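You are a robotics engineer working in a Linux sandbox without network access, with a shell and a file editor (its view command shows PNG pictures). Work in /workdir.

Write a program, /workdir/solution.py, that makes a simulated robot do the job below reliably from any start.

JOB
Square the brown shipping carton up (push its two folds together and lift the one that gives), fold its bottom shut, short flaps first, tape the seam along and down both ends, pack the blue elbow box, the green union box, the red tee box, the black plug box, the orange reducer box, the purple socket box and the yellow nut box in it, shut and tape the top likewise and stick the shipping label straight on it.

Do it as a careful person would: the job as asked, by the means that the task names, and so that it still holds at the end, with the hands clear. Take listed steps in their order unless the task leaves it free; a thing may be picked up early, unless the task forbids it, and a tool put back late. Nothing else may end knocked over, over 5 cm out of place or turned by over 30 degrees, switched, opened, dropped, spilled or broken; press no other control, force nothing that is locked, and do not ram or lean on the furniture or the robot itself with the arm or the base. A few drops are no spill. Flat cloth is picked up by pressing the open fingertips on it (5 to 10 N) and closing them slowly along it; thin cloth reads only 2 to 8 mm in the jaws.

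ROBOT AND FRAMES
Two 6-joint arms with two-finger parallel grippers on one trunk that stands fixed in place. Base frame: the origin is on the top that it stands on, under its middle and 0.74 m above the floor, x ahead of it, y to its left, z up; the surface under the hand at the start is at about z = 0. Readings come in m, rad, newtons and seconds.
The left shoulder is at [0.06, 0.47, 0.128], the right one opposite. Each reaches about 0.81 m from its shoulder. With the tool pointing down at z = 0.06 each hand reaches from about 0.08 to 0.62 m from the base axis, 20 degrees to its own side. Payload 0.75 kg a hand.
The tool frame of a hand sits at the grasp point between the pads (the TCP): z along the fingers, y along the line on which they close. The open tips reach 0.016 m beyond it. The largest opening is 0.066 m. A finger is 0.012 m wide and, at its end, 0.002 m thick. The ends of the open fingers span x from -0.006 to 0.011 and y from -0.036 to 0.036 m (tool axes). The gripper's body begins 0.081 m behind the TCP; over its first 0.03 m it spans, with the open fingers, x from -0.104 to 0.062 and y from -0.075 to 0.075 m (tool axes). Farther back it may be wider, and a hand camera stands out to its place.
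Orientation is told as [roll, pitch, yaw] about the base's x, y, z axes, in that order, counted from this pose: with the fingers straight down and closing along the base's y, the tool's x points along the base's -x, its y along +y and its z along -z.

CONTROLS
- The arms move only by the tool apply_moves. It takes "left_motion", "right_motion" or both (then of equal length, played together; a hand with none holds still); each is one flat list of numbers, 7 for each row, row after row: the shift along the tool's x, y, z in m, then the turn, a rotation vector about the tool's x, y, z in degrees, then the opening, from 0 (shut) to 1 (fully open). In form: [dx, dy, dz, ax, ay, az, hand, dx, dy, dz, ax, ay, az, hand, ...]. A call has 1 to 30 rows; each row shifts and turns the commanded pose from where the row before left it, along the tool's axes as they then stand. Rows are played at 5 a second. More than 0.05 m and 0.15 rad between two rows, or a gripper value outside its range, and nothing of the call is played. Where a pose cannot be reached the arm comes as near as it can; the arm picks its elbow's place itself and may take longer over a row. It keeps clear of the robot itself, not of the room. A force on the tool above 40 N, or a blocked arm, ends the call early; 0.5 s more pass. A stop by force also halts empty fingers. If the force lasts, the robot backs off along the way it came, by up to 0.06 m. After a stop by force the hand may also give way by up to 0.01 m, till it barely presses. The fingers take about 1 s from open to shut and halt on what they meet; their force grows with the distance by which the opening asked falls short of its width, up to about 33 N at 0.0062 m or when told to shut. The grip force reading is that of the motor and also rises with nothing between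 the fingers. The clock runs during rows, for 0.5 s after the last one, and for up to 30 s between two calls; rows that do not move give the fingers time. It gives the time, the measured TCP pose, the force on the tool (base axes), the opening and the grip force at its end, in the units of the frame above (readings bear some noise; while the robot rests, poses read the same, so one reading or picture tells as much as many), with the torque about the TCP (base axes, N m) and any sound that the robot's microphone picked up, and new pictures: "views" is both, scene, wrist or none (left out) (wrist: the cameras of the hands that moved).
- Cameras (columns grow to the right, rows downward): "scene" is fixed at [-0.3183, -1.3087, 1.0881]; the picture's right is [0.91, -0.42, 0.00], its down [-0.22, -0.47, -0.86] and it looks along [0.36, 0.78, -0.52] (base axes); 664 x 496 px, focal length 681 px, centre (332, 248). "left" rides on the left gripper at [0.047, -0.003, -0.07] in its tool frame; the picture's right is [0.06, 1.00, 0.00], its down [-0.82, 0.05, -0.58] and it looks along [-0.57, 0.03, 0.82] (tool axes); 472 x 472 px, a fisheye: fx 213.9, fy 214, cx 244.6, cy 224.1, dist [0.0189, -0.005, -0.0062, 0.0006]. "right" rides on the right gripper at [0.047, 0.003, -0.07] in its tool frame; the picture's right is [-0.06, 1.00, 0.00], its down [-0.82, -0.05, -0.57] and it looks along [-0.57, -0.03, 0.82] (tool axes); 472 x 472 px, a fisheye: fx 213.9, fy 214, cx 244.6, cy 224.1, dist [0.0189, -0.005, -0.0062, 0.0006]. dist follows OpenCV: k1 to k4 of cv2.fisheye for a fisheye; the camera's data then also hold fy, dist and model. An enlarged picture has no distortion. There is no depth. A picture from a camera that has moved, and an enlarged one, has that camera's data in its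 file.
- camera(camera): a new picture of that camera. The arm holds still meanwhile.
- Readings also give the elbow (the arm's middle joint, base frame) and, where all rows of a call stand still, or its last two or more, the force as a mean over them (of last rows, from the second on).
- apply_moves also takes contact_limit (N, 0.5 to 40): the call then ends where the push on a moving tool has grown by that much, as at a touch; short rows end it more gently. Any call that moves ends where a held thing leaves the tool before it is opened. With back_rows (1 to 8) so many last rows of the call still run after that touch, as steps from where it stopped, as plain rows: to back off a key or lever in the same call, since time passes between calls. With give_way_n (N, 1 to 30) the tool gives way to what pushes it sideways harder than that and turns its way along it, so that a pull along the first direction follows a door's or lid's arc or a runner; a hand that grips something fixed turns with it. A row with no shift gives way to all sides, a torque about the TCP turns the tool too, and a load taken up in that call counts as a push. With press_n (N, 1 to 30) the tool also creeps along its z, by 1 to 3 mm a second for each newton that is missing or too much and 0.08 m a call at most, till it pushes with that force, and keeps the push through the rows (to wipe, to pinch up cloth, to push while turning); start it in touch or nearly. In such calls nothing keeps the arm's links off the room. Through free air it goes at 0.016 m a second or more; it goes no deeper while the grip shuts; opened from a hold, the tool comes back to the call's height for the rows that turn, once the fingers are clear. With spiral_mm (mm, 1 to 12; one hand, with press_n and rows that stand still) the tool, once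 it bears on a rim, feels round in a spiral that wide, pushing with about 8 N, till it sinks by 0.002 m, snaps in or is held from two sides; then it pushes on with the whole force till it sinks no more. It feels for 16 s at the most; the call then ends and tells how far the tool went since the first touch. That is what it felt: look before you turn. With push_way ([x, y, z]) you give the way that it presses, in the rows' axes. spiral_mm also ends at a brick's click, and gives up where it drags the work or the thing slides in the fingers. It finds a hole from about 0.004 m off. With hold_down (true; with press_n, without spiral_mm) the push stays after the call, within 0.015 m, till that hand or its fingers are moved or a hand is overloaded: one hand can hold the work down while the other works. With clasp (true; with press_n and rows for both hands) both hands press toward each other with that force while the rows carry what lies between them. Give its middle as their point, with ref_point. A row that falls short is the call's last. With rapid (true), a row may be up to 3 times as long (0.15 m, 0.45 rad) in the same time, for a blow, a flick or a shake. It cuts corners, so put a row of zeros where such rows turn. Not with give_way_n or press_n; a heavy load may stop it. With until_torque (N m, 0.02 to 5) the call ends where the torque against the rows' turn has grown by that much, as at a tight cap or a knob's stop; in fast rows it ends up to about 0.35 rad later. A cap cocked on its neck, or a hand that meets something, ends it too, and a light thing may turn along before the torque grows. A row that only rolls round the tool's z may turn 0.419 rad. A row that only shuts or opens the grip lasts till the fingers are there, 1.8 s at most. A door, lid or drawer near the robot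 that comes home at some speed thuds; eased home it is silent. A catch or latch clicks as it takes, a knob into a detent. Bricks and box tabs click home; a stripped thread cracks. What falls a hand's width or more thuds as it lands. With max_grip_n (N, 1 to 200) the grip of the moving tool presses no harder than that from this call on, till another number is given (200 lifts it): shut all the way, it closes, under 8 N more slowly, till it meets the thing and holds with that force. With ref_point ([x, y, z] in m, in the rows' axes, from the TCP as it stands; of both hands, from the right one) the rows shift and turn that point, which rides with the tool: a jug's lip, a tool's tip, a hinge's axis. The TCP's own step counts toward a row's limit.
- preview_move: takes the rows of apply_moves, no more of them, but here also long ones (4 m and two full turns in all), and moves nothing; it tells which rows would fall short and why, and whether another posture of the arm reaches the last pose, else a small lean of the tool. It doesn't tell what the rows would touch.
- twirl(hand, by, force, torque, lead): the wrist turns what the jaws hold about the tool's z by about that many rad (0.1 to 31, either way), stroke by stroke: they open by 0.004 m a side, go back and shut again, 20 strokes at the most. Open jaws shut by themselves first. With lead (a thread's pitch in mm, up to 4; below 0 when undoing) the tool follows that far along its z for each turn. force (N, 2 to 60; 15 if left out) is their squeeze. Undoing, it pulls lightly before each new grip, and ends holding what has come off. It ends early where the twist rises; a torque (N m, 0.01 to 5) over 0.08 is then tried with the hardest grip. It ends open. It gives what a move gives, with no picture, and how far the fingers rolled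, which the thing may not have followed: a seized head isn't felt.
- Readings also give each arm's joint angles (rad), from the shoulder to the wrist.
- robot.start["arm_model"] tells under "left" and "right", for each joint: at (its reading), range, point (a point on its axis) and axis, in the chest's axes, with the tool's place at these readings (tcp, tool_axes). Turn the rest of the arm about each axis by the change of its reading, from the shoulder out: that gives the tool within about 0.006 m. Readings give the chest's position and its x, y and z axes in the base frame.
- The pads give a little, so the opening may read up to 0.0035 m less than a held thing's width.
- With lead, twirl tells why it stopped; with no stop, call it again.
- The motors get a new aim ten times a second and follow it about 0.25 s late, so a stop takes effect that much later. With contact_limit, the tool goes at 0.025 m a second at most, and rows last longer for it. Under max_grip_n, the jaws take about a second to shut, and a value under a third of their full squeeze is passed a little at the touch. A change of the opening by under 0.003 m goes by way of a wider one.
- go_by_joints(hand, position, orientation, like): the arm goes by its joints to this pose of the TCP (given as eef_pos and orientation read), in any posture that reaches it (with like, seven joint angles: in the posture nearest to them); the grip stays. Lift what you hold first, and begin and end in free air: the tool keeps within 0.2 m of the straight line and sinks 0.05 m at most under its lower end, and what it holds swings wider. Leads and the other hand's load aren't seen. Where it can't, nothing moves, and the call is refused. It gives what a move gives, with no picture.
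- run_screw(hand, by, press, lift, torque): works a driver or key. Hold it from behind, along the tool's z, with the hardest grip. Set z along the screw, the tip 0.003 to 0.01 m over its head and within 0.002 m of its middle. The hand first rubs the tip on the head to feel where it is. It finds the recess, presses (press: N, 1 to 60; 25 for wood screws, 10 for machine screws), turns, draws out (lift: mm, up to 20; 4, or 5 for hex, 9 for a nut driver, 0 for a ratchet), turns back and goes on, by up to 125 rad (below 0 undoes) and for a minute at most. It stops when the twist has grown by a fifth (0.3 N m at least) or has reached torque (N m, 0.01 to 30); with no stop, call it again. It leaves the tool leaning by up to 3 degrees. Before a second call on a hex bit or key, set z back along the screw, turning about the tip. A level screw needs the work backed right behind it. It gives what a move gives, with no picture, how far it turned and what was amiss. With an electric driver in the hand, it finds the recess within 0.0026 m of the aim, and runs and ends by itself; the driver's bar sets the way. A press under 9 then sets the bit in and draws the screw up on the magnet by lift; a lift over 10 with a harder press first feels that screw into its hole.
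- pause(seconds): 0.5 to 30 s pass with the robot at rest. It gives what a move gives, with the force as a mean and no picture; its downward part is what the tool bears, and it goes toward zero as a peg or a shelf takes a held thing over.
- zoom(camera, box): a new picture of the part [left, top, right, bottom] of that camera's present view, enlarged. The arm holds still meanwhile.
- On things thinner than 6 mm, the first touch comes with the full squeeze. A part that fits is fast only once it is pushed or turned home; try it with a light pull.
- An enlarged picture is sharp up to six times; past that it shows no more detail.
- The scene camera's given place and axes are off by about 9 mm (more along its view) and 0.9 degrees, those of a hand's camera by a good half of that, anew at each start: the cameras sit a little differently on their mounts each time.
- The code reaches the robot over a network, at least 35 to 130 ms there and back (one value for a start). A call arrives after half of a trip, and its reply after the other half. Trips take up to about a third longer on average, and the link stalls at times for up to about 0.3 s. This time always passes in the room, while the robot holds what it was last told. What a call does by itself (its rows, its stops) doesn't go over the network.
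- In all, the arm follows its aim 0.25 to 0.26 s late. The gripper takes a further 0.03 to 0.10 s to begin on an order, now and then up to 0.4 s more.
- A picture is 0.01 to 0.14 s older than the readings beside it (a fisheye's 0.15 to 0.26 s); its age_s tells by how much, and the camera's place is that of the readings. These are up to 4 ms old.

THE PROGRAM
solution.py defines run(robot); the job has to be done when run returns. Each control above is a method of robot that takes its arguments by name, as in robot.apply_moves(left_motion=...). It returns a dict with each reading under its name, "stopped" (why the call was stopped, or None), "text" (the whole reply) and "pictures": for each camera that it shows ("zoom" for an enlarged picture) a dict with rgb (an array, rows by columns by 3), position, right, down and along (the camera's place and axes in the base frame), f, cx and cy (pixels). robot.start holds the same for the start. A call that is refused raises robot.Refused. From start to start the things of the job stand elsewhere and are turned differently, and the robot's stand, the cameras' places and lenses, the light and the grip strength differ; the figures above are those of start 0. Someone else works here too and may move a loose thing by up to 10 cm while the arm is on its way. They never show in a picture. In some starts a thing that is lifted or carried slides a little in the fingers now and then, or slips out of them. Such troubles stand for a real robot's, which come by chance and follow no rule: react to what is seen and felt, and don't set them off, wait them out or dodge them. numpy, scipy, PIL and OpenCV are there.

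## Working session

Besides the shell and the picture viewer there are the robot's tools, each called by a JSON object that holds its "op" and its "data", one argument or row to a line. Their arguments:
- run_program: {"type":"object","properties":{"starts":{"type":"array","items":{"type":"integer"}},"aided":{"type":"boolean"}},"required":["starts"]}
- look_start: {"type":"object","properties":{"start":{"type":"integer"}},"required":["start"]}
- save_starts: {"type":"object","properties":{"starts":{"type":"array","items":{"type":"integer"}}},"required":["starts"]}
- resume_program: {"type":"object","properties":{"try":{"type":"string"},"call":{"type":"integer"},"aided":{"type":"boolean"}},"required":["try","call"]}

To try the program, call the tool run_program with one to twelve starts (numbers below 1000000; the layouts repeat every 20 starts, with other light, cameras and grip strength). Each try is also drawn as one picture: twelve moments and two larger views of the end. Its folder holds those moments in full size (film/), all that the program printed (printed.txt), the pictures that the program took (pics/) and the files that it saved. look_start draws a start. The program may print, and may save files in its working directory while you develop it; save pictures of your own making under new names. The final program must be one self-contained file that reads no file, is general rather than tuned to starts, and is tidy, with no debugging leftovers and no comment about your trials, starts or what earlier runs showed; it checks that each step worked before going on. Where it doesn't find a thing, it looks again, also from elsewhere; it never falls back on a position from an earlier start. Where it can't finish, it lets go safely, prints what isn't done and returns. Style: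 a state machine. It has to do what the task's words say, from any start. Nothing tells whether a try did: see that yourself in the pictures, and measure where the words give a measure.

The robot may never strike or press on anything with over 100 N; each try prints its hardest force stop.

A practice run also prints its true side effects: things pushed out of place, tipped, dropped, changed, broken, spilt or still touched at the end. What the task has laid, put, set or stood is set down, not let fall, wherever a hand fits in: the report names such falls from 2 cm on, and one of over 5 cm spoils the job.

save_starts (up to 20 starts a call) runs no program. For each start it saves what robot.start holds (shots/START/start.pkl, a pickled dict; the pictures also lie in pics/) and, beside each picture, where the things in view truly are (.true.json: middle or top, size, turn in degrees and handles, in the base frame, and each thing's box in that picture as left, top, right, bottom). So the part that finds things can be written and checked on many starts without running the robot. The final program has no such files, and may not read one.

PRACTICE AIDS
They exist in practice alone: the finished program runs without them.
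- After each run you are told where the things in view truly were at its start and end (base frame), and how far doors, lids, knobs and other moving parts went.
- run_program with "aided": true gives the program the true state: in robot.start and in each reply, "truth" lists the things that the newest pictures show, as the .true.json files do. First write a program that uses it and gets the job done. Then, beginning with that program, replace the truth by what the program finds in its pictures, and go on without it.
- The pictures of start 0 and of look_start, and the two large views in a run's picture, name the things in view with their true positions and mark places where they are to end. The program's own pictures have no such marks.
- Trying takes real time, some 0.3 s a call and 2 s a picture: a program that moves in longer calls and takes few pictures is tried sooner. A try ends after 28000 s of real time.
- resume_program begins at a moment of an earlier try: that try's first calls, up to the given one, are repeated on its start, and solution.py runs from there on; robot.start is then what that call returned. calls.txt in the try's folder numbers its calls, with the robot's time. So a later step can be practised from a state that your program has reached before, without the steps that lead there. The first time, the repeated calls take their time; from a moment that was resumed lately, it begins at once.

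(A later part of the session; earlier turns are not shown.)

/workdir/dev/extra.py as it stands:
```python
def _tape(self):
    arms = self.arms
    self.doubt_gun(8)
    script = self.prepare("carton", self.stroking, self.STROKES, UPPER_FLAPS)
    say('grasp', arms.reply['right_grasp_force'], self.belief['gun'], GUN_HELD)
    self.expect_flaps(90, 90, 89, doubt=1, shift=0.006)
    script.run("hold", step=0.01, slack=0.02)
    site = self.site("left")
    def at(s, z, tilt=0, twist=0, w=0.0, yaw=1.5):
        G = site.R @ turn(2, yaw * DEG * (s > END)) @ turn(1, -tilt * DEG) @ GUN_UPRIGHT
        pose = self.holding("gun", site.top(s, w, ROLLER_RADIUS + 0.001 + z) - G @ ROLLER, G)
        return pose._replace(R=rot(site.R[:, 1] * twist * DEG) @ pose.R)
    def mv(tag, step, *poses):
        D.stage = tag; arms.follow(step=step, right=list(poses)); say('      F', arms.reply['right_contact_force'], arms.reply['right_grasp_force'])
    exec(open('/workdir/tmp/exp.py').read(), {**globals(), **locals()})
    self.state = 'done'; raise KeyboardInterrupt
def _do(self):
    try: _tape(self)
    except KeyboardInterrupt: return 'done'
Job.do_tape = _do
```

```bash
cd /workdir && cat src/b_arm.py src/f_arms.py
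```

```text
# ---------------------------------------------------------------- arm model

ELBOW_AT = np.array([0.0596, 0.0, 0.3])
UPPER_ARM, FOREARM, HAND_LENGTH = norm(ELBOW_AT), 0.3, 0.1997
ELBOW_BEND = np.arctan2(ELBOW_AT[0], ELBOW_AT[2])
JOINT_AXES = (2, 1, 1, 2, 1, 2)
JOINT_LOW = np.array([-3.054, -1.815, 0.035, -3.054, -1.832, -3.054])
JOINT_HIGH = np.array([3.054, 1.2217, 3.106, 3.054, 2.199, 3.054])
SHOULDER = {h: np.array([0.06, 0.47 * SIDE[h], 0.128]) for h in HANDS}
FINGERS_DOWN = np.diag([-1.0, 1.0, -1.0])
FINGERS_LEVEL = frame(X, Y)
HALF_ROLL = np.diag([-1.0, -1.0, 1.0])
TIP = 0.016
FULL_OPENING = 0.066


def links(hand, q):
    """Elbow, wrist, TCP and the frame after each joint, for one posture or an array of them."""
    q = np.asarray(q, float)
    frames = [turn(2, q[..., 0])]
    for j in range(1, 6):
        frames.append(frames[-1] @ turn(JOINT_AXES[j], q[..., j]))
    elbow = SHOULDER[hand] + frames[1] @ ELBOW_AT
    wrist = elbow + FOREARM * frames[2][..., 2]
    return elbow, wrist, wrist + HAND_LENGTH * frames[5][..., 2], frames


def forward(hand, q):
    _, _, tcp, frames = links(hand, q)
    return tcp, frames[5]


def postures(hand, p, R):
    """The two postures (wrist bent either way) that give a TCP pose, or each of an array of poses; none if out of reach."""
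    x, y, z = (p - HAND_LENGTH * R[..., 2] - SHOULDER[hand]).T
    out = np.hypot(x, y)
    dist = np.hypot(out, z)
    if not 0.08 < dist.min() <= dist.max() < UPPER_ARM + FOREARM:
        return []
    bend = np.arccos((dist ** 2 - UPPER_ARM ** 2 - FOREARM ** 2) / (2 * UPPER_ARM * FOREARM))
    lift = np.arctan2(out, z) - ELBOW_BEND - np.arctan2(FOREARM * np.sin(bend), UPPER_ARM + FOREARM * np.cos(bend))
    arm = [np.arctan2(y, x), lift, bend + ELBOW_BEND]
    M = (turn(1, -lift - arm[2]) @ turn(2, -arm[0]) @ R).T
    a, b, c = np.arctan2(M[2, 1], M[2, 0]), np.arccos(np.clip(M[2, 2], -1, 1)), np.arctan2(M[1, 2], -M[0, 2])
    return [np.array(arm + [a, b, c]).T, np.array(arm + [wrap(a + np.pi), -b, wrap(c + np.pi)]).T]


def inverse(hand, p, R, near):
    return min(postures(hand, p, R), key=lambda q: np.abs(q - near).sum(), default=None)


def joint_margin(q):
    return np.minimum(q - JOINT_LOW, JOINT_HIGH - q).min(axis=-1)


def gravity_torques(hand, q, load=0.0):
    elbow, wrist, tcp, frames = links(hand, q)
    R, shoulder = frames[5], SHOULDER[hand]
    masses = [(0.8, (shoulder + elbow) / 2, 1), (0.7, (elbow + wrist) / 2, 2),
              (0.9, wrist + R @ [-0.01, 0, 0.08], 5), (load, tcp + R @ [0.07, 0, -0.03], 5)]
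    torques = np.zeros(6)
    for j, pivot in enumerate((shoulder, shoulder, elbow, wrist, wrist, wrist)):
        moment = sum(mass * (centre - pivot) for mass, centre, last in masses if last >= j)
        axis = frames[j][:, JOINT_AXES[j]]
        torques[j] = 9.81 * (moment[0] * axis[1] - moment[1] * axis[0])
    return torques


def joint_lag(torques, way):
    """How far the joints come to rest from their aim, by load and last direction of travel."""
    t = torques
    rising = np.array([-4, -4.3 + t[1], -6.5 + 0.83 * t[2], -5, -5.5 + 6 * t[4], -4.5])
    falling = np.array([4, 11.1 + 4.7 * t[1], 1.2 + 3.8 * t[2], 5, 5.8 + 6 * t[4], 4.2])
    return (rising * (1 + way) + falling * (1 - way)) / 2000


FINGER_BALLS = np.array([[0.004, 0.002, 0.010, 0.006], [0.004, 0.007, -0.008, 0.011],
                         [0.004, 0.015, -0.032, 0.018], [0.004, 0.021, -0.06, 0.023]])
BODY_BALLS = np.array([[0, 0.055, -0.1, 0.021], [0, -0.055, -0.1, 0.021], [0, 0.02, -0.104, 0.025],
                       [0, -0.02, -0.104, 0.025], [0.044, 0, -0.088, 0.019], [-0.045, 0, -0.11, 0.027],
                       [-0.079, 0, -0.108, 0.026], [0, 0, -0.148, 0.037]])
UPPER_BALLS, ARM_BALLS, FINGERS, LOAD = 3, 10, slice(10, 18), slice(26, None)


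def arm_balls(hand, q, opening, carried=()):
    """Balls (x, y, z, radius) that cover an arm, its hand and what it holds, for an array of postures."""
    elbow, wrist, tcp, frames = links(hand, np.atleast_2d(q))
    own = np.vstack([FINGER_BALLS, FINGER_BALLS * [1, -1, 1, 1], BODY_BALLS, *carried])
    apart = np.outer(np.r_[[0.5] * 4, [-0.5] * 4, np.zeros(len(own) - 8)], Y)
    local = own[:, :3] + np.reshape(opening, (-1, 1, 1)) * apart
    centres = [SHOULDER[hand] + t * frames[1][..., 2] for t in (0.09, 0.16, 0.23)]
    centres += [elbow + frames[1] @ [-0.04, side, 0] for side in (-0.022, 0.022)]
    centres += [elbow + t * (wrist - elbow) for t in np.linspace(0.12, 1, 5)]
    centres = np.concatenate([np.stack(centres, axis=1), tcp[:, None] + local @ frames[5].transpose(0, 2, 1)], axis=1)
    radii = np.r_[0.03, 0.028, 0.028, 0.04, 0.04, 0.04, 0.033, 0.033, 0.036, 0.04, own[:, 3]]
    return np.concatenate([centres, np.broadcast_to(radii[:, None], centres.shape[:2] + (1,))], axis=2)


def ball_gaps(a, b):
    """Least gap between two sets of balls, per posture."""
    gaps = np.linalg.norm(a[:, :, None, :3] - b[:, None, :, :3], axis=3) - a[:, :, None, 3] - b[:, None, :, 3]
    return gaps.min(axis=(1, 2))


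def read_pose(reply, hand):
    roll, pitch, yaw = reply[hand + "_orientation"]
    R = turn(2, yaw) @ turn(1, pitch) @ turn(0, roll) @ FINGERS_DOWN
    return np.array(reply[hand + "_eef_pos"], float), R


def read_joints(reply, hand):
    q = np.array(reply[hand + "_joint angles"], float)[[0, 1, 3, 4, 5, 6]]
    if hand == "left":
        q[[0, 3, 5]] *= -1
    return q


# ---------------------------------------------------------------- moving the arms

Pose = collections.namedtuple("Pose", "p R opening", defaults=(None, None, None))
TIP_AT = np.array([0.003, 0, TIP])
GUN_FLATNESS = 0.48  # carried flatter than this, the gun twists out of true by its own weight


def tip_pose(point, R, opening=None):
    """The pose that brings the middle of the fingertips to a point."""
    return Pose(point - R @ TIP_AT, R, opening)


def between(a, b, t):
    return Pose(a.p + t * (b.p - a.p), a.R @ rot(t * rotvec(a.R.T @ b.R)), b.opening)


def steps_between(a, b, step, angle):
    return max(1, int(np.ceil(max(norm(b.p - a.p) / step, norm(rotvec(a.R.T @ b.R)) / angle) - 1e-6)))


def joint_leg(a, b, step):
    """Postures from a to b; where the wrist straightens, it alone moves, since its roll is not defined there."""
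    corners = [a, b]
    if a[4] * b[4] < 0:
        straight, bend = a + (b - a) * a[4] / (a[4] - b[4]), np.eye(6)[4] * np.sign(a[4])
        corners = [a, straight + min(0.2, abs(a[4])) * bend, straight - min(0.2, abs(b[4])) * bend, b]
    parts = [np.linspace(u, v, int(np.abs((v - u) * [2, 2, 1.7, 0.9, 1, 0.7]).max() / step) + 2)[1:]
             for u, v in zip(corners, corners[1:])]
    return np.vstack(parts)


class Room:
    """What one arm has to keep clear of."""

    def __init__(self, arms, hand, ignore=(), touch=(), other=True):
        """Things, or (thing, part) pairs, can be ignored; those to touch concern all but the fingers and their load."""
        belief, self.hand = arms.belief, hand
        self.opening = max(arms.opening[hand], arms.width(hand))
        self.carried, self.base = arms.carried(hand), belief.base(hand)
        solids, self.touched = ARM_BASE[hand] + ARM_BASE[OTHER[hand]] + POLE + arms.keep_out, []
        for name in belief.things():
            if name not in belief.holder and name not in ignore:
                own = [solid for i, solid in enumerate(belief.solids([name])) if (name, i) not in ignore]
                self.touched += range(len(solids), len(solids) + len(own)) if name in touch else []
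                solids = solids + own
        self.halves = np.array([solid.half for solid, _, _ in solids])
        self.axes = np.hstack([R for _, R, _ in solids])
        self.origins = np.concatenate([p @ R for _, R, p in solids])
        self.walls, self.guard, self.has_gun = arms.walls, arms.guard, belief.held_by(hand) == "gun"
        self.other = arms.balls(OTHER[hand])[None] if other else None

    def balls(self, q, opening=None):
        balls = arm_balls(self.hand, q, self.opening if opening is None else opening, self.carried)
        balls[..., :3] = balls[..., :3] @ self.base[0].T + self.base[1]
        return balls

    def guard_gaps(self, balls):
        """The robot will not bring a hand into a cylinder round its own shoulder."""
        balls = balls[:, UPPER_BALLS:LOAD.start]
        away = balls[..., :3] - SHOULDER[self.hand]
        outside = np.stack([np.linalg.norm(away[..., :2], axis=2) - self.guard, away[..., 2]], axis=2)
        return (distance_outside(outside) - balls[..., 3]).min(axis=1)

    def gaps(self, q, opening=None, on_bench=False):
        """The least free space round the arm in each of an array of true postures."""
        balls = self.balls(q, opening)
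        centres, radii = balls[..., :3], balls[..., 3]
        outside = np.abs(centres @ self.axes - self.origins).reshape(*radii.shape, -1, 3) - self.halves
        gaps = distance_outside(outside) - radii[..., None]
        gaps[:, :UPPER_BALLS, :len(ARM_BASE[self.hand])] = 1
        gaps[:, :, :2 * len(ARM_BASE[self.hand]) + len(POLE)] -= 0.008
        gaps[:, FINGERS, self.touched] = gaps[:, LOAD, self.touched] = 1
        above = centres[..., 2] - radii
        if on_bench:
            above[:, FINGERS] = above[:, LOAD] = 1
        least = [gaps.min(axis=(1, 2)), above.min(axis=1),
                 ((self.walls - centres[..., :2]).min(axis=2) - radii).min(axis=1),
                 ball_gaps(balls[:, :ARM_BALLS - 2], balls[:, ARM_BALLS:]), self.guard_gaps(balls)]
        if self.has_gun and not on_bench:
            flatness = np.abs(unit(centres[:, -1] - centres[:, -2])[:, 2])
            least.append(0.022 + 0.15 * (GUN_FLATNESS - flatness))
        if self.other is not None:
            least.append(ball_gaps(balls, self.other))
        return np.min(least, axis=0)

    def route(self, start, goal, rng):
        """Corners of a clear path in joint space (a two-sided random tree, then shortened), or None."""
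        end_gaps = self.gaps(np.array([start, goal]))

        def clear(a, b):
            q = joint_leg(a, b, 0.07)
            needed = np.minimum.reduce([np.full(len(q), 0.022)] + [
                gap - 0.002 + 0.03 * np.abs(q - end).max(axis=1) for end, gap in zip((start, goal), end_gaps)])
            return all((self.gaps(q[k::3]) >= needed[k::3]).all() for k in range(min(3, len(q))))

        def branch(tree, k):
            return (branch(tree, tree[k][1]) if k else []) + [tree[k][0]]

        def nearest(tree, q):
            return int(np.argmin([np.abs(node - q).sum() for node, _ in tree]))

        if clear(start, goal):
            return [start, goal]
        trees = [[(start, 0)], [(goal, 0)]]
        for k in range(700):
            tree, far = trees[k % 2], trees[1 - k % 2]
            aim = start + (goal - start) * rng.random() + rng.normal(size=6) * [0.5, 0.4, 0.4, 0.7, 0.7, 0.9] * (0.6 + k / 250)
            parent = nearest(tree, aim)
            stride = aim - tree[parent][0]
            q = tree[parent][0] + stride * min(1, rng.choice([0.25, 0.6, 1.5]) / np.abs(stride).max())
            if joint_margin(q) < 0.08 or q[2] < 0.35 or abs(q[4]) < 0.2 or not clear(tree[parent][0], q):
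                continue
            tree.append((q, parent))
            joint = nearest(far, q)
            if clear(q, far[joint][0]):
                path = branch(tree, len(tree) - 1) + branch(far, joint)[::-1]
                return self.shorten(path[::-1] if k % 2 else path, clear)
        return None

    @staticmethod
    def shorten(path, clear):
        short, i = [path[0]], 0
        while i < len(path) - 1:
            i = next(j for j in range(len(path) - 1, i, -1) if j == i + 1 or clear(path[i], path[j]))
            short.append(path[i])
        for _ in range(2):
            for i in range(1, len(short) - 1):
                q = (2 * short[i] + short[i - 1] + short[i + 1]) / 4
                if abs(q[4]) > 0.2 and clear(short[i - 1], q) and clear(q, short[i + 1]):
                    short[i] = q
        return short


Choice = collections.namedtuple("Choice", "score start postures openings option")


class Arms:
    """Moves the true hands: the reading errors and the joints' lag are allowed for."""

    def __init__(self, robot, belief):
        self.robot, self.belief, self.reply = robot, belief, robot.start
        self.rng = np.random.default_rng(0)
        self.walls, self.guard, self.keep_out = np.array([0.665, 0.585]), 0.115, []
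        self.opening = {h: min(FULL_OPENING, self.reply[h + "_width"]) for h in HANDS}
        self.command, self.aim, self.way, self.adrift = {}, {}, {}, set()
        self.heard, self.held_width, self.shunned = "", {}, []
        self.take(self.reply)
        for h in HANDS:
            self.start_from_reading(h)

    def take(self, reply):
        self.reply = {k: v for k, v in reply.items() if k != "pictures"}
        self.heard += reply.get("text") or ""
        for h in HANDS:
            joints = read_joints(reply, h)
            exact = inverse(h, *read_pose(reply, h), joints)
            self.belief.note_posture(h, joints if exact is None or np.abs(exact - joints).max() > 0.02 else exact)
            self.belief.set(h + " fingers", [max(0, reply[h + "_width"])], [0.0003])

    def settle(self, hand, picture):
        """A hand camera's picture tells where the arm has come to rest."""
        R = frame(picture["along"], np.array(picture["down"], float)) @ CAMERA_AXES[hand].T
        q = inverse(hand, np.array(picture["position"]) - R @ CAMERA_AT[hand], R, self.belief.read[hand])
        if q is not None and np.abs(q - self.belief.read[hand]).max() < 0.2:
            self.belief.note_posture(hand, q)

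    def start_from_reading(self, hand):
        self.command[hand] = read_pose(self.reply, hand)
        self.aim[hand], self.way[hand] = self.belief.read[hand].copy(), np.zeros(6)
        self.adrift.add(hand)

    def width(self, hand):
        return self.reply[hand + "_width"]

    def posture(self, hand):
        """The true posture that an arm aims at."""
        return self.aim[hand] + self.belief.joint_error(hand, self.aim[hand])

    def pose_of(self, hand, q):
        p, R = forward(hand, q)
        base_R, base_p = self.belief.base(hand)
        return Pose(base_R @ p + base_p, base_R @ R, self.opening[hand])

    def pose(self, hand):
        return self.pose_of(hand, self.posture(hand))

    def held_back(self, hand):
        """Where the TCP is less where it aims: a few millimetres in free air, more against something."""
        return forward(hand, self.belief.read[hand])[0] - forward(hand, self.aim[hand])[0]

    def postures_for(self, hand, pose):
        base_R, base_p = self.belief.base(hand)
        return postures(hand, (pose.p - base_p) @ base_R, base_R.T @ pose.R)

    def solve(self, hand, pose, near):
        q = min(self.postures_for(hand, pose), key=lambda q: np.abs(q - near).sum(), default=None)
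        return None if q is None or np.abs(q - near).max() > 1.6 else q

    def carried(self, hand):
        """Balls round what a hand holds, in its tool frame."""
        balls = []
        for name, holder in self.belief.holder.items():
            if holder == hand and name in CARRIED_BALLS:
                state, own = self.belief[name], CARRIED_BALLS[name]
                balls.append(np.column_stack([state[:3] + own[:, :3] @ attitude(state).T, own[:, 3]]))
        return balls

    def balls(self, hand):
        balls = arm_balls(hand, self.belief.true_joints(hand), self.width(hand), self.carried(hand))[0]
        base_R, base_p = self.belief.base(hand)
        balls[:, :3] = balls[:, :3] @ base_R.T + base_p
        return balls

    def limit_margin(self, hand, q):
        """Room to the joints' limits and to a stretched elbow, whose friction under load would read as a large force."""
        q = np.atleast_2d(q) - self.belief[hand][OFFSET]
        elbow = 0.65 * (q[:, 2].min() - 0.92) if self.belief.held_by(hand) == "gun" else q[:, 2].min() - 0.3
        return min(joint_margin(q).min(), elbow)

    def rate(self, hand, options, room, count, least=0.001):
        """So many of the best usable ways to play one of the options (cost, poses, ...), the best first."""
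        hopes, choices, here = [], [], self.posture(hand)
        for option in options:
            cost, poses = option[:2]
            for path in self.postures_for(hand, Pose(np.array([pose.p for pose in poses]), np.array([pose.R for pose in poses]))):
                margin = min(self.limit_margin(hand, path), np.abs(path[:, 4]).min() - 0.06)
                if margin > 0.03 and np.abs(np.diff(path, axis=0)).max(initial=0) < 1.6:
                    failed = sum(ramp(np.abs(path - q).max(axis=1).min(), 0.6, 0.15) for h, q in self.shunned if h == hand)
                    hopes.append((min(margin / 0.2, 1), cost + 0.01 * np.abs(path[0] - here).sum() + 0.2 * failed, path, option))
        for ease, cost, path, option in sorted(hopes, key=lambda hope: hope[1] - hope[0]):
            if len(choices) >= count and choices[count - 1].score >= ease - cost:
                break
            openings = np.array([pose.opening or 0.0 for pose in option[1]])
            if self.belief.held_by(hand):
                openings = np.maximum(openings, self.width(hand))
            gap = room.gaps(path, openings, on_bench=True).min()
            if gap > least:
                choices.append(Choice(min(ease, gap / 0.02) - cost, path[0], path, openings, option))
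                choices.sort(key=lambda choice: -choice.score)
        return choices[:count]

    def choose(self, options, ignore=(), touch=(), other=True):
        """The best choice for each hand that has options; two hands' poses are paired off and must stay apart."""
        def rank(pair):
            scores = [choice.score for choice, _ in pair]
            return min(scores) + 0.3 * max(scores)

        alone, choices, solid = len(options) == 1, {}, slice(LOAD.start if "label" in self.belief.holder else None)
        for h in sorted(options, reverse=True):
            room = Room(self, h, ignore, touch, other=other and alone)
            choices[h] = [(choice, room.balls(choice.postures, choice.openings)[:, solid])
                          for choice in self.rate(h, options[h], room, 1 if alone else 10)]
            if not choices[h]:
                raise NoWay(f"the {h} arm has no way to do this")
            if alone:
                return {h: choices[h][0][0]}
        best = -np.inf, None
        for pair in sorted(itertools.product(*(choices[h] for h in HANDS)), key=rank, reverse=True):
            gap = ball_gaps(*(balls for _, balls in pair)).min() if rank(pair) + 0.6 > best[0] else 0
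            if gap > 0:
                best = max(best, (rank(pair) + 0.6 * min(1, gap / 0.015), pair), key=lambda scored: scored[0])
        if best[1] is None:
            raise NoWay("the arms have no way to do this together")
        return {h: choice for h, (choice, _) in zip(HANDS, best[1])}

    def play(self, plans, **options):
        """Run rows of (true posture, opening) for one or both hands. Tells whether they ran to their end."""
        count = max(len(plan) for plan in plans.values())
        rows, ways = [], {h: self.way[h] for h in plans}
        last = {h: (Pose(*self.command[h]), self.aim[h]) for h in plans}
        for k in range(count):
            row = {}
            for h, plan in plans.items():
                q, opening = plan[min(k, len(plan) - 1)]
                aim = q - self.belief.joint_error(h, q - self.belief[h][OFFSET])
                ways[h] = np.clip(ways[h] + (aim - last[h][1]) / 0.002, -1, 1)
                lag = joint_lag(gravity_torques(h, aim, self.belief.load[h]), ways[h])
                row[h] = Pose(*forward(h, aim - lag), opening), aim, ways[h]
            parts = max(steps_between(last[h][0], row[h][0], 0.047, 0.145) for h in plans)
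            rows += [{h: (between(last[h][0], row[h][0], i / parts), *row[h][1:]) for h in plans}
                     for i in range(1, parts + 1)]
            last = row
        for first in range(0, len(rows), 30):
            motions = {h + "_motion": [] for h in plans}
            for row in rows[first:first + 30]:
                for h, (pose, self.aim[h], self.way[h]) in row.items():
                    p, R = self.command[h]
                    numbers = np.r_[(pose.p - p) @ R, rotvec(R.T @ pose.R) / DEG, np.clip(pose.opening / FULL_OPENING, 0, 1)]
                    motions[h + "_motion"] += np.round(numbers, 7).tolist()
                    self.command[h], self.opening[h] = pose[:2], pose.opening
            self.take(self.robot.apply_moves(views="none", **motions, **options))
            astray = [h for h in plans if norm(self.held_back(h)) > 0.06
                      or np.abs(self.belief.read[h] - self.aim[h]).max() > 0.6]
            if self.reply["stopped"] or astray:
                for h in HANDS if self.reply["stopped"] else plans:
                    self.start_from_reading(h)
                self.check_loads()
                return False
        self.check_loads()
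        return True

    def hold(self, name, hand, spread):
        self.belief.take_up(name, hand, spread)
        self.held_width[hand] = self.width(hand)

    def check_loads(self):
        for h in HANDS:
            name = self.belief.held_by(h)
            if name and self.width(h) < self.held_width[h] - 0.012:
                raise Slipped(name)

    def follow(self, step=0.02, must=True, **paths):
        """Move on straight lines through true poses; both hands' lists are played stage by stage together."""
        now = {h: self.pose(h) for h in paths}
        near = {h: self.posture(h) for h in paths}
        plans = {h: [] for h in paths}
        for stage in itertools.zip_longest(*paths.values(), fillvalue=Pose()):
            goals = {h: Pose(*(old if new is None else new for old, new in zip(now[h], pose)))
                     for h, pose in zip(paths, stage)}
            count = max(steps_between(now[h], goals[h], step, 0.04 + 3.5 * step) for h in paths)
            for h in paths:
                for i in range(1, count + 1):
                    pose = between(now[h], goals[h], i / count)
                    near[h] = self.solve(h, pose, near[h])
                    if near[h] is None or joint_margin(near[h] - self.belief[h][OFFSET]) < 0.012:
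                        raise Trouble(f"the {h} arm cannot follow the path")
                    plans[h].append((near[h], pose.opening))
            now = goals
        done = self.play(plans)
        if must and not done:
            raise Trouble("a move was stopped: " + str(self.reply["stopped"]))
        return done

    def shun_postures(self):
        """What has just failed is better tried from other postures."""
        self.shunned += [(h, self.posture(h)) for h in HANDS]

    def learn_from_jam(self, hand):
        """A hand that falls short next to its own shoulder has to stay farther from it."""
        room = Room(self, hand)
        gap = room.guard_gaps(room.balls(self.posture(hand)))[0]
        if gap < 0.015:
            self.guard += max(gap, 0) + 0.004

    def grip(self, **openings):
        self.play({h: [(self.posture(h), opening)] * 2 for h, opening in openings.items()})

    def pause(self, seconds):
        self.take(self.robot.pause(seconds=seconds))

    def regain(self, hand):
        """After a stop the robot's own aim is not known exactly; this sets it anew."""
        q = self.aim[hand]
        p, R = forward(hand, q - joint_lag(gravity_torques(hand, q, self.belief.load[hand]), np.zeros(6)))
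        state = as_state(p, R @ FINGERS_DOWN)
        like = np.insert(q * ([-1, 1, 1, -1, 1, -1] if hand == "left" else 1), 2, 0)
        try:
            self.take(self.robot.go_by_joints(hand=hand, position=p.tolist(), orientation=state[[4, 5, 3]].tolist(),
                                              like=like.tolist()))
        except self.robot.Refused:
            return
        self.command[hand] = p, R
        self.adrift.discard(hand)
        if self.reply["stopped"]:
            self.start_from_reading(hand)

    def rows_along(self, hand, path, pace):
        dense = np.vstack([path[:1]] + [joint_leg(a, b, 0.02) for a, b in zip(path, path[1:])])
        elbow, _, tcp, frames = links(hand, dense)
        turned = np.linalg.norm(np.diff(frames[5], axis=0), axis=(1, 2)) / np.sqrt(2)
        effort = np.max([np.linalg.norm(np.diff(tcp, axis=0), axis=1) / 0.04, turned / 0.135,
                         np.abs(np.diff(dense, axis=0)).max(axis=1) / 0.19], axis=0) / pace
        clock = np.r_[0, np.cumsum(effort)]
        count = int(clock[-1]) + 2
        speed = np.minimum(1, np.minimum(np.arange(count), np.arange(count)[::-1]) * 0.6 + 0.5)
        times = np.cumsum(speed) / speed.sum() * clock[-1]
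        return np.column_stack([np.interp(times, clock, column) for column in dense.T])

    def travel(self, pace=1.0, ignore=(), **goals):
        """Bring one or both arms to true postures by planned paths that touch nothing."""
        for attempt in range(3):
            for h in goals:
                if h in self.adrift and Room(self, h, ignore).gaps(self.posture(h))[0] > 0.012:
                    self.regain(h)
            if all(self.run_plan(plan) for plan in self.plan(goals, pace, ignore)):
                short = [h for h in goals if norm(self.held_back(h)) > 0.012 + 0.03 * self.belief.load[h]]
                if not short:
                    return
                for h in short:
                    self.start_from_reading(h)
        raise Trouble("an arm did not arrive")

    def run_plan(self, plan):
        """Play rows of postures. Arms that meet something go back a little the way they came."""
        plan = {h: np.vstack([self.posture(h), rows]) for h, rows in plan.items()}
        done = self.play({h: [(q, self.opening[h]) for q in rows[1:]] for h, rows in plan.items()})
        stopped = self.reply["stopped"]
        if stopped:
            reached = {h: np.abs(rows - self.posture(h)).sum(axis=1).argmin() for h, rows in plan.items()}
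            self.play({h: [(q, self.opening[h]) for q in plan[h][:max(k, 1)][::-1][:4]] for h, k in reached.items()})
            if "upper arm" in stopped:
                self.walls[1] -= 0.01
            raise Trouble("an arm met something on its way")
        return done

    def plan(self, goals, pace, ignore):
        """Rows for the arms in turn, or for both at once where they stay well apart."""
        for order in itertools.permutations(goals):
            plans, rooms = {}, {}
            for h in order:
                rooms[h] = Room(self, h, ignore)
                if plans:
                    rooms[h].other = rooms[OTHER[h]].balls(goals[OTHER[h]])
                path = rooms[h].route(self.posture(h), goals[h], self.rng)
                if path is None:
                    break
                plans[h] = self.rows_along(h, np.array(path), pace)
            else:
                if len(plans) == 2:
                    k = np.arange(max(len(rows) for rows in plans.values()))
                    gaps = ball_gaps(*(rooms[h].balls(plans[h][np.minimum(k, len(plans[h]) - 1)]) for h in HANDS))
                    if gaps.min() >= min(0.04, gaps[0], gaps[-1]):
                        return [plans]
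                return [{h: plans[h]} for h in order]
        raise NoPath("no clear path")
```

```bash
cd /workdir && : > dev/extra.py && cat src/h_handwork.py src/m_tape.py
```

```text
# ---------------------------------------------------------------- what all the skills share

BENCH_MIDDLE = np.array([0.3, 0.0, 0.0])


def vantage(target, azimuth, pitch, distance, roll=0.0, opening=FULL_OPENING):
    """The pose from which a hand's camera sees a point just clear of the fingers."""
    sight = heading(azimuth, pitch)
    R = rot(sight * roll * DEG) @ frame(sight, heading(azimuth + 90)) @ turn(1, 15 * DEG)
    return Pose(target - distance * sight - R @ CAMERA_AT["left"], R, opening)


def rolled(R, flip):
    return R @ HALF_ROLL if flip else R


class Script:
    """Named stages of poses for one or both hands."""

    def __init__(self, arms, stages, variants):
        self.arms, self.stages, self.variants = arms, stages, variants

    def run(self, *names, step=0.012, slack=None, must=True):
        """Play stages; slack is how far a hand may be held back at the end of each before it counts as jammed."""
        for name in names:
            paths = {h: stages[name] for h, stages in self.stages.items() if stages.get(name)}
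            self.arms.follow(step=step, must=must, **paths)
            for h in paths:
                if slack and norm(self.arms.held_back(h)) > slack:
                    self.arms.learn_from_jam(h)
                    raise Trouble(f"the {h} hand jammed at '{name}'")

    def press(self, name, limit):
        """Play a stage of both hands, its end in short steps, until one is held back that far. Tells whether none was."""
        paths = {h: stages[name] for h, stages in self.stages.items()}
        steps = [{h: path[:-2] for h, path in paths.items()}]
        steps += [{h: [between(path[k - 1], path[k], share)] for h, path in paths.items()} for k in (-2, -1) for share in (0.5, 1)]
        for step in steps:
            self.arms.follow(step=0.01, **step)
            if max(norm(self.arms.held_back(h)) for h in paths) > limit + 0.005 * (step is steps[-1]):
                return False
        return True


class Handwork:
    def __init__(self, robot):
        self.robot, self.belief = robot, Belief()
        self.arms = Arms(robot, self.belief)
        self.eyes = Eyes(robot, self.arms)

    def open_to(self, openings):
        changed = {h: opening for h, opening in openings.items()
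                   if abs(opening - self.arms.opening[h]) > 0.001 and not self.belief.held_by(h)}
        if changed:
            self.arms.grip(**changed)

    def go(self, choices):
        """Travel to the first poses of the choices. An idle arm that is in the way steps aside."""
        self.open_to({h: choice.option[1][0].opening for h, choice in choices.items()})
        pace = 0.6 if "gun" in self.belief.holder or "label" in self.belief.holder else 1.0
        goals = {h: choice.start for h, choice in choices.items()}
        for h, choice in choices.items():
            if OTHER[h] not in choices:
                room = Room(self.arms, h)
                if ball_gaps(room.balls(choice.postures, choice.openings), room.other).min() < 0.05:
                    self.rest(OTHER[h])
        try:
            self.arms.travel(pace, **goals)
        except NoPath:
            self.rest(*HANDS)
            self.arms.travel(pace, **goals)

    def rest(self, *hands):
        """Bring hands out of the way, each over its own side of the bench."""
        for h in hands:
            spots = [(0.01 * k, [Pose(np.array([x, y * SIDE[h], z]), turn(1, -lean * DEG) @ FINGERS_DOWN, self.arms.opening[h])])
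                     for k, (z, x, y, lean) in enumerate(itertools.product((0.24, 0.3), (0.36, 0.3), (0.42, 0.36), (20, 45)))]
            choice = self.arms.choose({h: spots}, other=False)[h]
            self.arms.travel(0.6 if self.belief.held_by(h) else 1.0, **{h: choice.start})

    def face(self, target, hands, attempt=0, distance=0.3, pitch=45):
        """Turn hand cameras on a point, from another side at each attempt."""
        options = {}
        for h in hands:
            bearing = azimuth_of(target - SHOULDER[h]) + (0, 30, -30, 55)[attempt % 4] * SIDE[h]
            options[h] = [(abs(aside) / 200 + abs(steeper) / 150 + abs(share - 1),
                           [vantage(target, bearing + aside, min(88, pitch + steeper), share * distance)])
                          for aside in (0, -25, 25, -55, 55) for steeper in (0, 15, -15, 35) for share in (1, 0.8, 1.2)]
        self.go(self.arms.choose(options, other=False))

    def glance(self, name, hands, guesses=()):
        """Look at a thing from where the hands are, and with the scene camera."""
        radius = 0.24 if name in ("carton", "gun") else 0.14
        views = [self.eyes.look(h) for h in hands] + [self.eyes.close_up(self.belief.pose(name)[0], radius)]
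        return self.eyes.study(views, guesses=guesses)

    def inspect(self, name, hands=HANDS, guesses=(), pitch=45):
        """Step back and look a thing over; if it does not show, look from elsewhere."""
        for attempt in range(4):
            target = self.belief.pose(name)[0]
            self.face(target + 0.3 * target[2] * Z, hands, attempt, pitch=pitch)
            match = self.glance(name, hands, guesses)
            if match.confirms(name):
                return match
            self.eyes.tumbled.add(name)
            if name != "carton" and attempt and self.search(name):
                return self.glance(name, hands)
        raise Trouble(f"the {name} is not to be seen")

    def search(self, name):
        """Look the whole bench over for a thing."""
        spots = [np.array([x, y, 0.0]) for y in (0.38, 0.15, -0.2, -0.42) for x in (0.08, 0.25, 0.48)]
        usual = self.belief.pose(name)[0] if name in self.belief else np.array([0.3, 0.35 if name in BOXES else -0.3, 0])
        if self.seen(name, "scene"):
            return True
        for spot in sorted(spots, key=lambda spot: norm(spot - usual)):
            hand = "left" if spot[1] > 0 else "right"
            hand = OTHER[hand] if self.belief.held_by(hand) else hand
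            try:
                self.face(spot, [hand], pitch=60)
            except Trouble:
                continue
            if self.seen(name, hand):
                return True
        return False

    def seen(self, name, camera):
        views = [self.eyes.look(camera)]
        return self.eyes.seek(name, views) and self.eyes.study(views).confirms(name)

    def options(self, maker, variants):
        """Options for Arms.choose from a maker of stages; the two hands' stages are padded to equal length."""
        if not all(variants.values()):
            raise NoWay("there is no way to choose from")
        made = {h: [(cost, maker(h, *variant), variant) for cost, *variant in variants[h]] for h in variants}
        samples = [made[h][0][1] for h in made]
        lengths = {name: max(len(stages.get(name, ())) for stages in samples) for name in max(samples, key=len)}

        def flatten(stages):
            poses = []
            for name, length in lengths.items():
                poses += stages.get(name, [])
                poses += poses[-1:] * (length - len(stages.get(name, ())))
            return poses

        return {h: [(cost, flatten(stages), variant) for cost, stages, variant in made[h]] for h in made}

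    def score(self, maker, variants, ignore=(), touch=()):
        """How well the best of the variants suits the arms; -1 if none does."""
        try:
            return min(choice.score for choice in self.arms.choose(self.options(maker, variants), ignore, touch, False).values())
        except Trouble:
            return -1

    def easiest(self, maker, alternatives, ignore=(), touch=()):
        return max(alternatives, key=lambda variants: self.score(maker, variants, ignore, touch))

    def script(self, maker, variants):
        return Script(self.arms, {h: maker(h, *variant) for h, variant in variants.items()}, variants)

    def prepare(self, name, maker, variants, ignore=(), touch=None):
        """Choose how the hands work on a thing, go to the first poses, and aim anew after a last look.

        The maker gives a hand's stages for a variant; variants lists (cost, *variant) for each hand.
        """
        for _ in range(4):
            choices = self.arms.choose(self.options(maker, variants), ignore, touch or [name], other=False)
            self.go(choices)
            if self.glance(name, list(variants)).doubts(name):
                self.glance(name, list(variants))
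            if name in self.eyes.unsure and name not in self.belief.holder:
                self.inspect(name, list(variants))
                continue
            script = self.script(maker, {h: choice.option[2] for h, choice in choices.items()})
            if all(steps_between(choice.option[1][0], script.stages[h]["hover"][0], 0.02, 8 * DEG) == 1
                   for h, choice in choices.items()):
                return script
        raise Trouble(f"the {name} does not stay in one place")

    def withdraw(self, hand, distance=0.07):
        """Draw a hand back from whatever it is at, by the first way that the arm can go."""
        pose = self.arms.pose(hand)
        back = -pose.R[:, 2]
        ways = (Z, back + 0.7 * Z) if self.belief.held_by(hand) else (back + 0.7 * Z, Z, back)
        for share, way in itertools.product((1, 0.5), ways):
            try:
                return self.arms.follow(must=False, **{hand: [Pose(pose.p + share * distance * unit(way))]})
            except Trouble:
                continue
        return False

    def bear_down(self, hands, depth, least=0.012):
        """Lower fingertips that are near a surface until their aim lies this deep in it."""
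        for _ in range(4):
            lacking = {h: depth - self.arms.held_back(h)[2] for h in hands}
            if max(abs(value) for value in lacking.values()) < 0.0013:
                return
            self.arms.follow(step=0.004, **{h: [Pose(self.arms.pose(h).p - np.clip(value, -least, least) * Z)]
                                            for h, value in lacking.items()})


# ---------------------------------------------------------------- taping

GUN_GRIP, GUN_OPENING, HANDLE = np.array([-0.053, -0.017, 0]), 0.046, 0.024
GUN_IN_HAND = turn(1, 25 * DEG) @ FINGERS_DOWN @ HALF_ROLL
GUN_HELD = as_state(-GUN_IN_HAND.T @ GUN_GRIP, GUN_IN_HAND.T)
GUN_UPRIGHT = np.column_stack([-Z, X, -Y])
GUN_CORNERS = np.vstack([solid.corners + place for solid, place in zip(MODELS["gun"].solids, MODELS["gun"].places)])
GUN_WAYS = [(abs(turned) / 60 + abs(swivel) / 400, turned, swivel, toward) for turned in (0, 4, -4, 8, -8, 13, -13, 18, -18)
            for swivel, toward in ((0, -90), (0, 90), (-60, -30), (-80, 0), (65, 20))]


def gun_rising(p, G, swivel, toward):
    """Poses of the gun from lying flat to hanging free. Lifted flat it would twist in the pads,
    so it is swivelled to suit the wrist and tipped over while the bench still bears it."""
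    swivelled = turn(2, swivel * DEG) @ G
    axis = cross(Z, heading(azimuth_of(swivelled[:, 0]) + toward))
    axes = [turn(2, share * swivel * DEG) @ G for share in (0, 0.33, 0.66, 1)]
    axes += [rot(axis * angle * DEG) @ swivelled for angle in (16, 32, 48, 64)]
    poses = [(p * FLAT + (0.002 - (GUN_CORNERS @ R.T)[:, 2].min()) * Z, R) for R in axes]
    return poses + [(poses[-1][0] + 0.06 * Z, axes[-1])]


class Taping(Folding):
    def gun_grip(self, hand, turned, swivel, toward):
        """Take the lying gun by its handle. Fingers that come askew keep off the roll and first squeeze the gun straight."""
        p, G = self.belief.pose("gun")
        shy = 0.0005 * max(0, -turned) * X
        first, G = p + G @ (GUN_GRIP - shy), turn(2, turned * DEG) @ G
        point, R = first + G @ shy, G @ GUN_IN_HAND
        return {"hover": [Pose(first - 0.1 * R[:, 2], R, GUN_OPENING)],
                "down": [Pose(first - back * R[:, 2], R, GUN_OPENING) for back in (0.04, 0)],
                "straighten": [Pose(first, R, 0.0)] * 2 + [Pose(first, R, 0.034)] * 2 + [Pose(point, R, 0.034)],
                "lift": [Pose(p + G @ GUN_GRIP, G @ GUN_IN_HAND, 0.0)
                         for p, G in gun_rising(point - G @ GUN_GRIP, G, swivel, toward)]}

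    def pick_gun(self):
        arms, belief = self.arms, self.belief
        self.inspect("gun", ["right"])
        p, G = belief.pose("gun")
        arms.walls[0] = max(arms.walls[0], (p + GUN_CORNERS @ G.T)[:, 0].max() + 0.03)
        lifts = [(cost, self.gun_grip("right", *way)["lift"], way) for cost, *way in GUN_WAYS]
        with belief.supposing():
            belief["gun"][:], belief.holder["gun"] = GUN_HELD, "right"
            choices = arms.rate("right", lifts, Room(arms, "right", other=False), 10, least=0.004)
        script = self.prepare("gun", self.gun_grip, {"right": [(-choice.score, *choice.option[2]) for choice in choices]})
        if "gun" not in self.dropped and (self.gun_home is None or norm(belief.pose("gun")[0] - self.gun_left_at) > 0.025):
            self.gun_home = belief.pose("gun")
            self.gun_left_at = self.gun_home[0]
        script.run("down", step=0.015, slack=0.009)
        if script.variants["right"][0] < 0:
            script.run("straighten")
        arms.grip(right=0.0)
        if not HANDLE - 0.006 < arms.width("right") < HANDLE + 0.005:
            arms.grip(right=GUN_OPENING)
            belief.loosen("gun", JUST_FOUND)
            raise Trouble("the gun's handle was missed")
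        arms.hold("gun", "right", np.zeros(6))
        belief.set("gun", GUN_HELD, [0.003, 0.0005, 0.002, 0.004, 0.01, 0.01])
        script.run("lift", step=0.012)

    def doubt_gun(self, angle):
        """The gun can pivot between the pads."""
        state = self.belief["gun"]
        self.belief.loosen("gun", [0.002, 0, 0.002])
        self.belief.stretch("gun", np.r_[cross(Y, state[:3]), 0, 0, 1] * angle * DEG)

    def gun_return(self, hand, turned, swivel, toward):
        """The way back down. A gun that has pivoted is set on its nose, and the bench turns it straight."""
        p, G = self.gun_home[0], turn(2, turned * DEG) @ self.gun_home[1]
        if toward is None:
            nose = ROLLER - GUN_WIDTH / 2 * Z
            down = [Pose(p + G @ (nose + turn(1, droop * DEG) @ (GUN_GRIP - nose)) + 0.002 * Z, G @ GUN_IN_HAND, 0.0)
                    for droop in (75, 60, 45, 30, 15, 0)]
            hover = down[0]._replace(p=down[0].p + 0.05 * Z)
        else:
            hover, *down = [self.holding("gun", *pose) for pose in gun_rising(p, G, swivel, toward)[::-1]]
        opened = down[-1]._replace(opening=GUN_OPENING)
        return {"hover": [hover], "down": down[:1] * (8 - len(down)) + down, "open": [opened] * 2,
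                "leave": [opened._replace(p=opened.p - 0.1 * opened.R[:, 2])]}

    def put_gun_back(self):
        belief = self.belief
        self.doubt_gun(6)
        ways = GUN_WAYS + [(1 + abs(turned) / 60, turned, 0, None) for turned in (0, 8, -8, 18, -18)]
        script = self.prepare("gun", self.gun_return, {"right": ways})
        script.run("down", step=0.012)
        belief.let_go("gun", JUST_FOUND)
        self.dropped.add("gun")
        belief.set("gun", as_state(self.gun_home[0], turn(2, script.variants["right"][0] * DEG) @ self.gun_home[1]), JUST_FOUND)
        script.run("open", "leave", step=0.02)
        if not self.glance("gun", ["right"]).confirms("gun"):
            self.inspect("gun", ["right"])
        self.gun_left_at = belief.pose("gun")[0]
        self.dropped.discard("gun")

    def gun_is_home(self):
        p, G = self.belief.pose("gun")
        return norm(p - self.gun_home[0]) < 0.035 and norm(rotvec(G @ self.gun_home[1].T)) < 25 * DEG

    def gun_stroke(self, twist):
        """The roller runs up the far end, along the seam and down the near end. It hops the edges, on which it would
        catch. Against the ends the gun gives in the fingers, so there the hand is twisted further to press it on."""
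        site = self.site("left")

        def at(s, z, tilt=0, twist=0, w=0.0):
            G = site.R @ turn(2, 1.5 * DEG * (s > END)) @ turn(1, -tilt * DEG) @ GUN_UPRIGHT
            pose = self.holding("gun", site.top(s, w, ROLLER_RADIUS + 0.001 + z) - G @ ROLLER, G)
            return pose._replace(R=rot(site.R[:, 1] * twist * DEG) @ pose.R)

        def on_seam(s, tilt=0):
            return at(s, -0.01, tilt, w=-0.012)

        return {"hover": [at(0.17, 0.06)], "hold": [], "lower": [at(0.15, 0, 4), at(0.141, -0.052, 8)],
                "touch": [at(0.12, -0.052, 8)], "stick": [at(0.12, -0.052, 8, twist), at(0.12, -0.049, 8, twist)],
                "climb": [at(0.12, -0.048, 8, twist + 3), at(0.12, -0.011, 8, twist + 3), at(0.114, 0.014, 3)],
                "edge": [at(0.096, 0.015), on_seam(0.093), on_seam(0.075)], "aside": [],
                "along": [on_seam(-0.08)], "anchor": [], "over": [on_seam(-0.105, 12), on_seam(-0.12, 18)],
                "tilt": [at(-0.132, -0.008, 26), at(-0.146, -0.008, 36)],
                "meet": [at(-0.14, -0.011, 52), at(-0.122, -0.014, 52)],
                "down": [at(-0.122, -0.014, 52, -twist - 4), at(-0.122, -0.046, 52, -twist - 4)],
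                "off": [at(-0.134, -0.03, 52, -twist / 2)],
                "tear": [at(-0.15, 0.04, 25), at(-0.11, 0.08, 6)], "leave": [at(-0.06, 0.09)]}

    def steadying(self, flip, azimuth, aside, pitch):
        """The left hand first holds the flaps shut, and then the carton down."""
        site = self.site("left")
        first = np.clip(self.folds()[0].min(), 42, 90)

        def across(fold, lift=0.0):
            inward, up = swung(fold, 0.055, 0.003)
            return tip_pose(site.by_long(HALF, up + lift + 0.005, 0), site.axes(azimuth, 60, 180 * flip),
                            min(FULL_OPENING, 2 * (HALF - inward) - 0.003))

        def beside(z, out=0.0):
            return tip_pose(site.top(0.02, 0.058 + out, z), site.axes(aside, pitch, 180 * flip), 0.0)

        return {"hover": [across(first, 0.05)],
                "hold": [across(first, 0.01), across(first), across((first + 90) / 2), across(90), across(90, -0.012)],
                "aside": [across(90, 0.02), across(90, 0.06), beside(0.06, 0.025)],
                "anchor": [beside(0.02), beside(-0.013)], "leave": [beside(0.06, 0.025)]}

    def stroking(self, hand, *variant):
        return self.gun_stroke(*variant) if hand == "right" else self.steadying(*variant)

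    STROKES = {"right": [(0, 14)],
               "left": [(abs(azimuth) / 150 + abs(aside + 50) / 150 + (pitch - 45) / 150, flip, azimuth, aside, pitch)
                        for flip in (0, 1) for azimuth in (0, -12) for aside in (-50, -65, -35) for pitch in (45, 57)]}

    def tape(self):
        """One strip. The sound of the unwinding tape tells that it has taken."""
        arms = self.arms
        self.doubt_gun(8)
        script = self.prepare("carton", self.stroking, self.STROKES, UPPER_FLAPS)
        if "gun" in self.eyes.unsure:
            raise Trouble("the gun does not sit in the fingers as it should")
        self.expect_flaps(90, 90, 89, doubt=1, shift=0.006)
        script.run("hold", step=0.01, slack=0.02)
        script.run("lower", step=0.02, slack=0.015)
        arms.heard = ""
        script.run("touch", step=0.008)
        for twist in range(6, 27, 4):
            script.stages["right"] = self.gun_stroke(twist)
            script.run("stick")
            if "rip" in arms.heard:
                break
        else:
            script.run("touch", "lower", "hover", step=0.016)
            raise Trouble("the tape did not take on the far end")
        script.run("climb", "edge", step=0.008)
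        self.eyes.sealed, self.eyes.doubts = True, []
        script.run("aside", step=0.02)
        script.run("along", "anchor", "over", "tilt", step=0.008)
        for more in (0, 5, 10):
            script.stages["right"] = self.gun_stroke(twist + more)
            arms.heard = ""
            script.run("meet", "down", "off", step=0.008)
            if "rip" in arms.heard:
                break
        script.run("tear", "leave", step=0.016)

    def tape_cover(self, views):
        """The shares of the seam, and of a tail down either end, on which the pictures show tape."""
        site, covers = self.site("left"), []
        lines = [(Z, [site.top(s, 0) for s in np.linspace(-0.1, 0.1, 21)])]
        lines += [(end * site.R[:, 0], [site.top(end * (END + CARD / 2), 0, -z) for z in np.linspace(0.012, 0.038, 7)])
                  for end in (1, -1)]
        for normal, line in lines:
            points = np.array(line)[:, None] + np.array([-0.04, -0.011, 0.011, 0.04])[:, None] * site.R[:, 1]
            taped = np.zeros(len(line), bool)
            for view in views:
                pixels = view.pixels(points)
                rgb = view.sample(pixels)
                seen = (view.shows(pixels) & (unit(view.p - points) @ normal > 0.25) & (robot_likeness(rgb) < 0.5)).all(axis=1)
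                tint = np.log(rgb[..., 0] + 0.02) - np.log(rgb[..., 2] + 0.02)
                taped |= seen & (np.abs(tint[:, [1, 2]] - tint[:, [0, 3]]).min(axis=1) > 0.17)
            covers.append(taped.mean())
        return covers

    def tape_holds(self):
        """Look at the carton from both ends: does tape run all along the seam and down the ends?"""
        options = {}
        for h in HANDS:
            site = self.site(h)
            options[h] = [(abs(aside) / 120 + abs(pitch - 45) / 80 + abs(distance - 0.22) * 4,
                           [vantage(site.top(-END, 0), azimuth_of(site.R[:, 0]) + aside, pitch, distance)])
                          for aside in (0, 20, -20, 40, -40) for pitch in (45, 35, 55) for distance in (0.22, 0.17)]
        self.go(self.arms.choose(options, other=False))
        views = [self.eyes.look(h) for h in HANDS] + [self.eyes.close_up(self.belief.pose("carton")[0], 0.24)]
        if not self.eyes.study(views).confirms("carton"):
            self.eyes.sealed = False
            raise Trouble("the carton is not as expected")
        return min(self.tape_cover(views)) > 0.84
```

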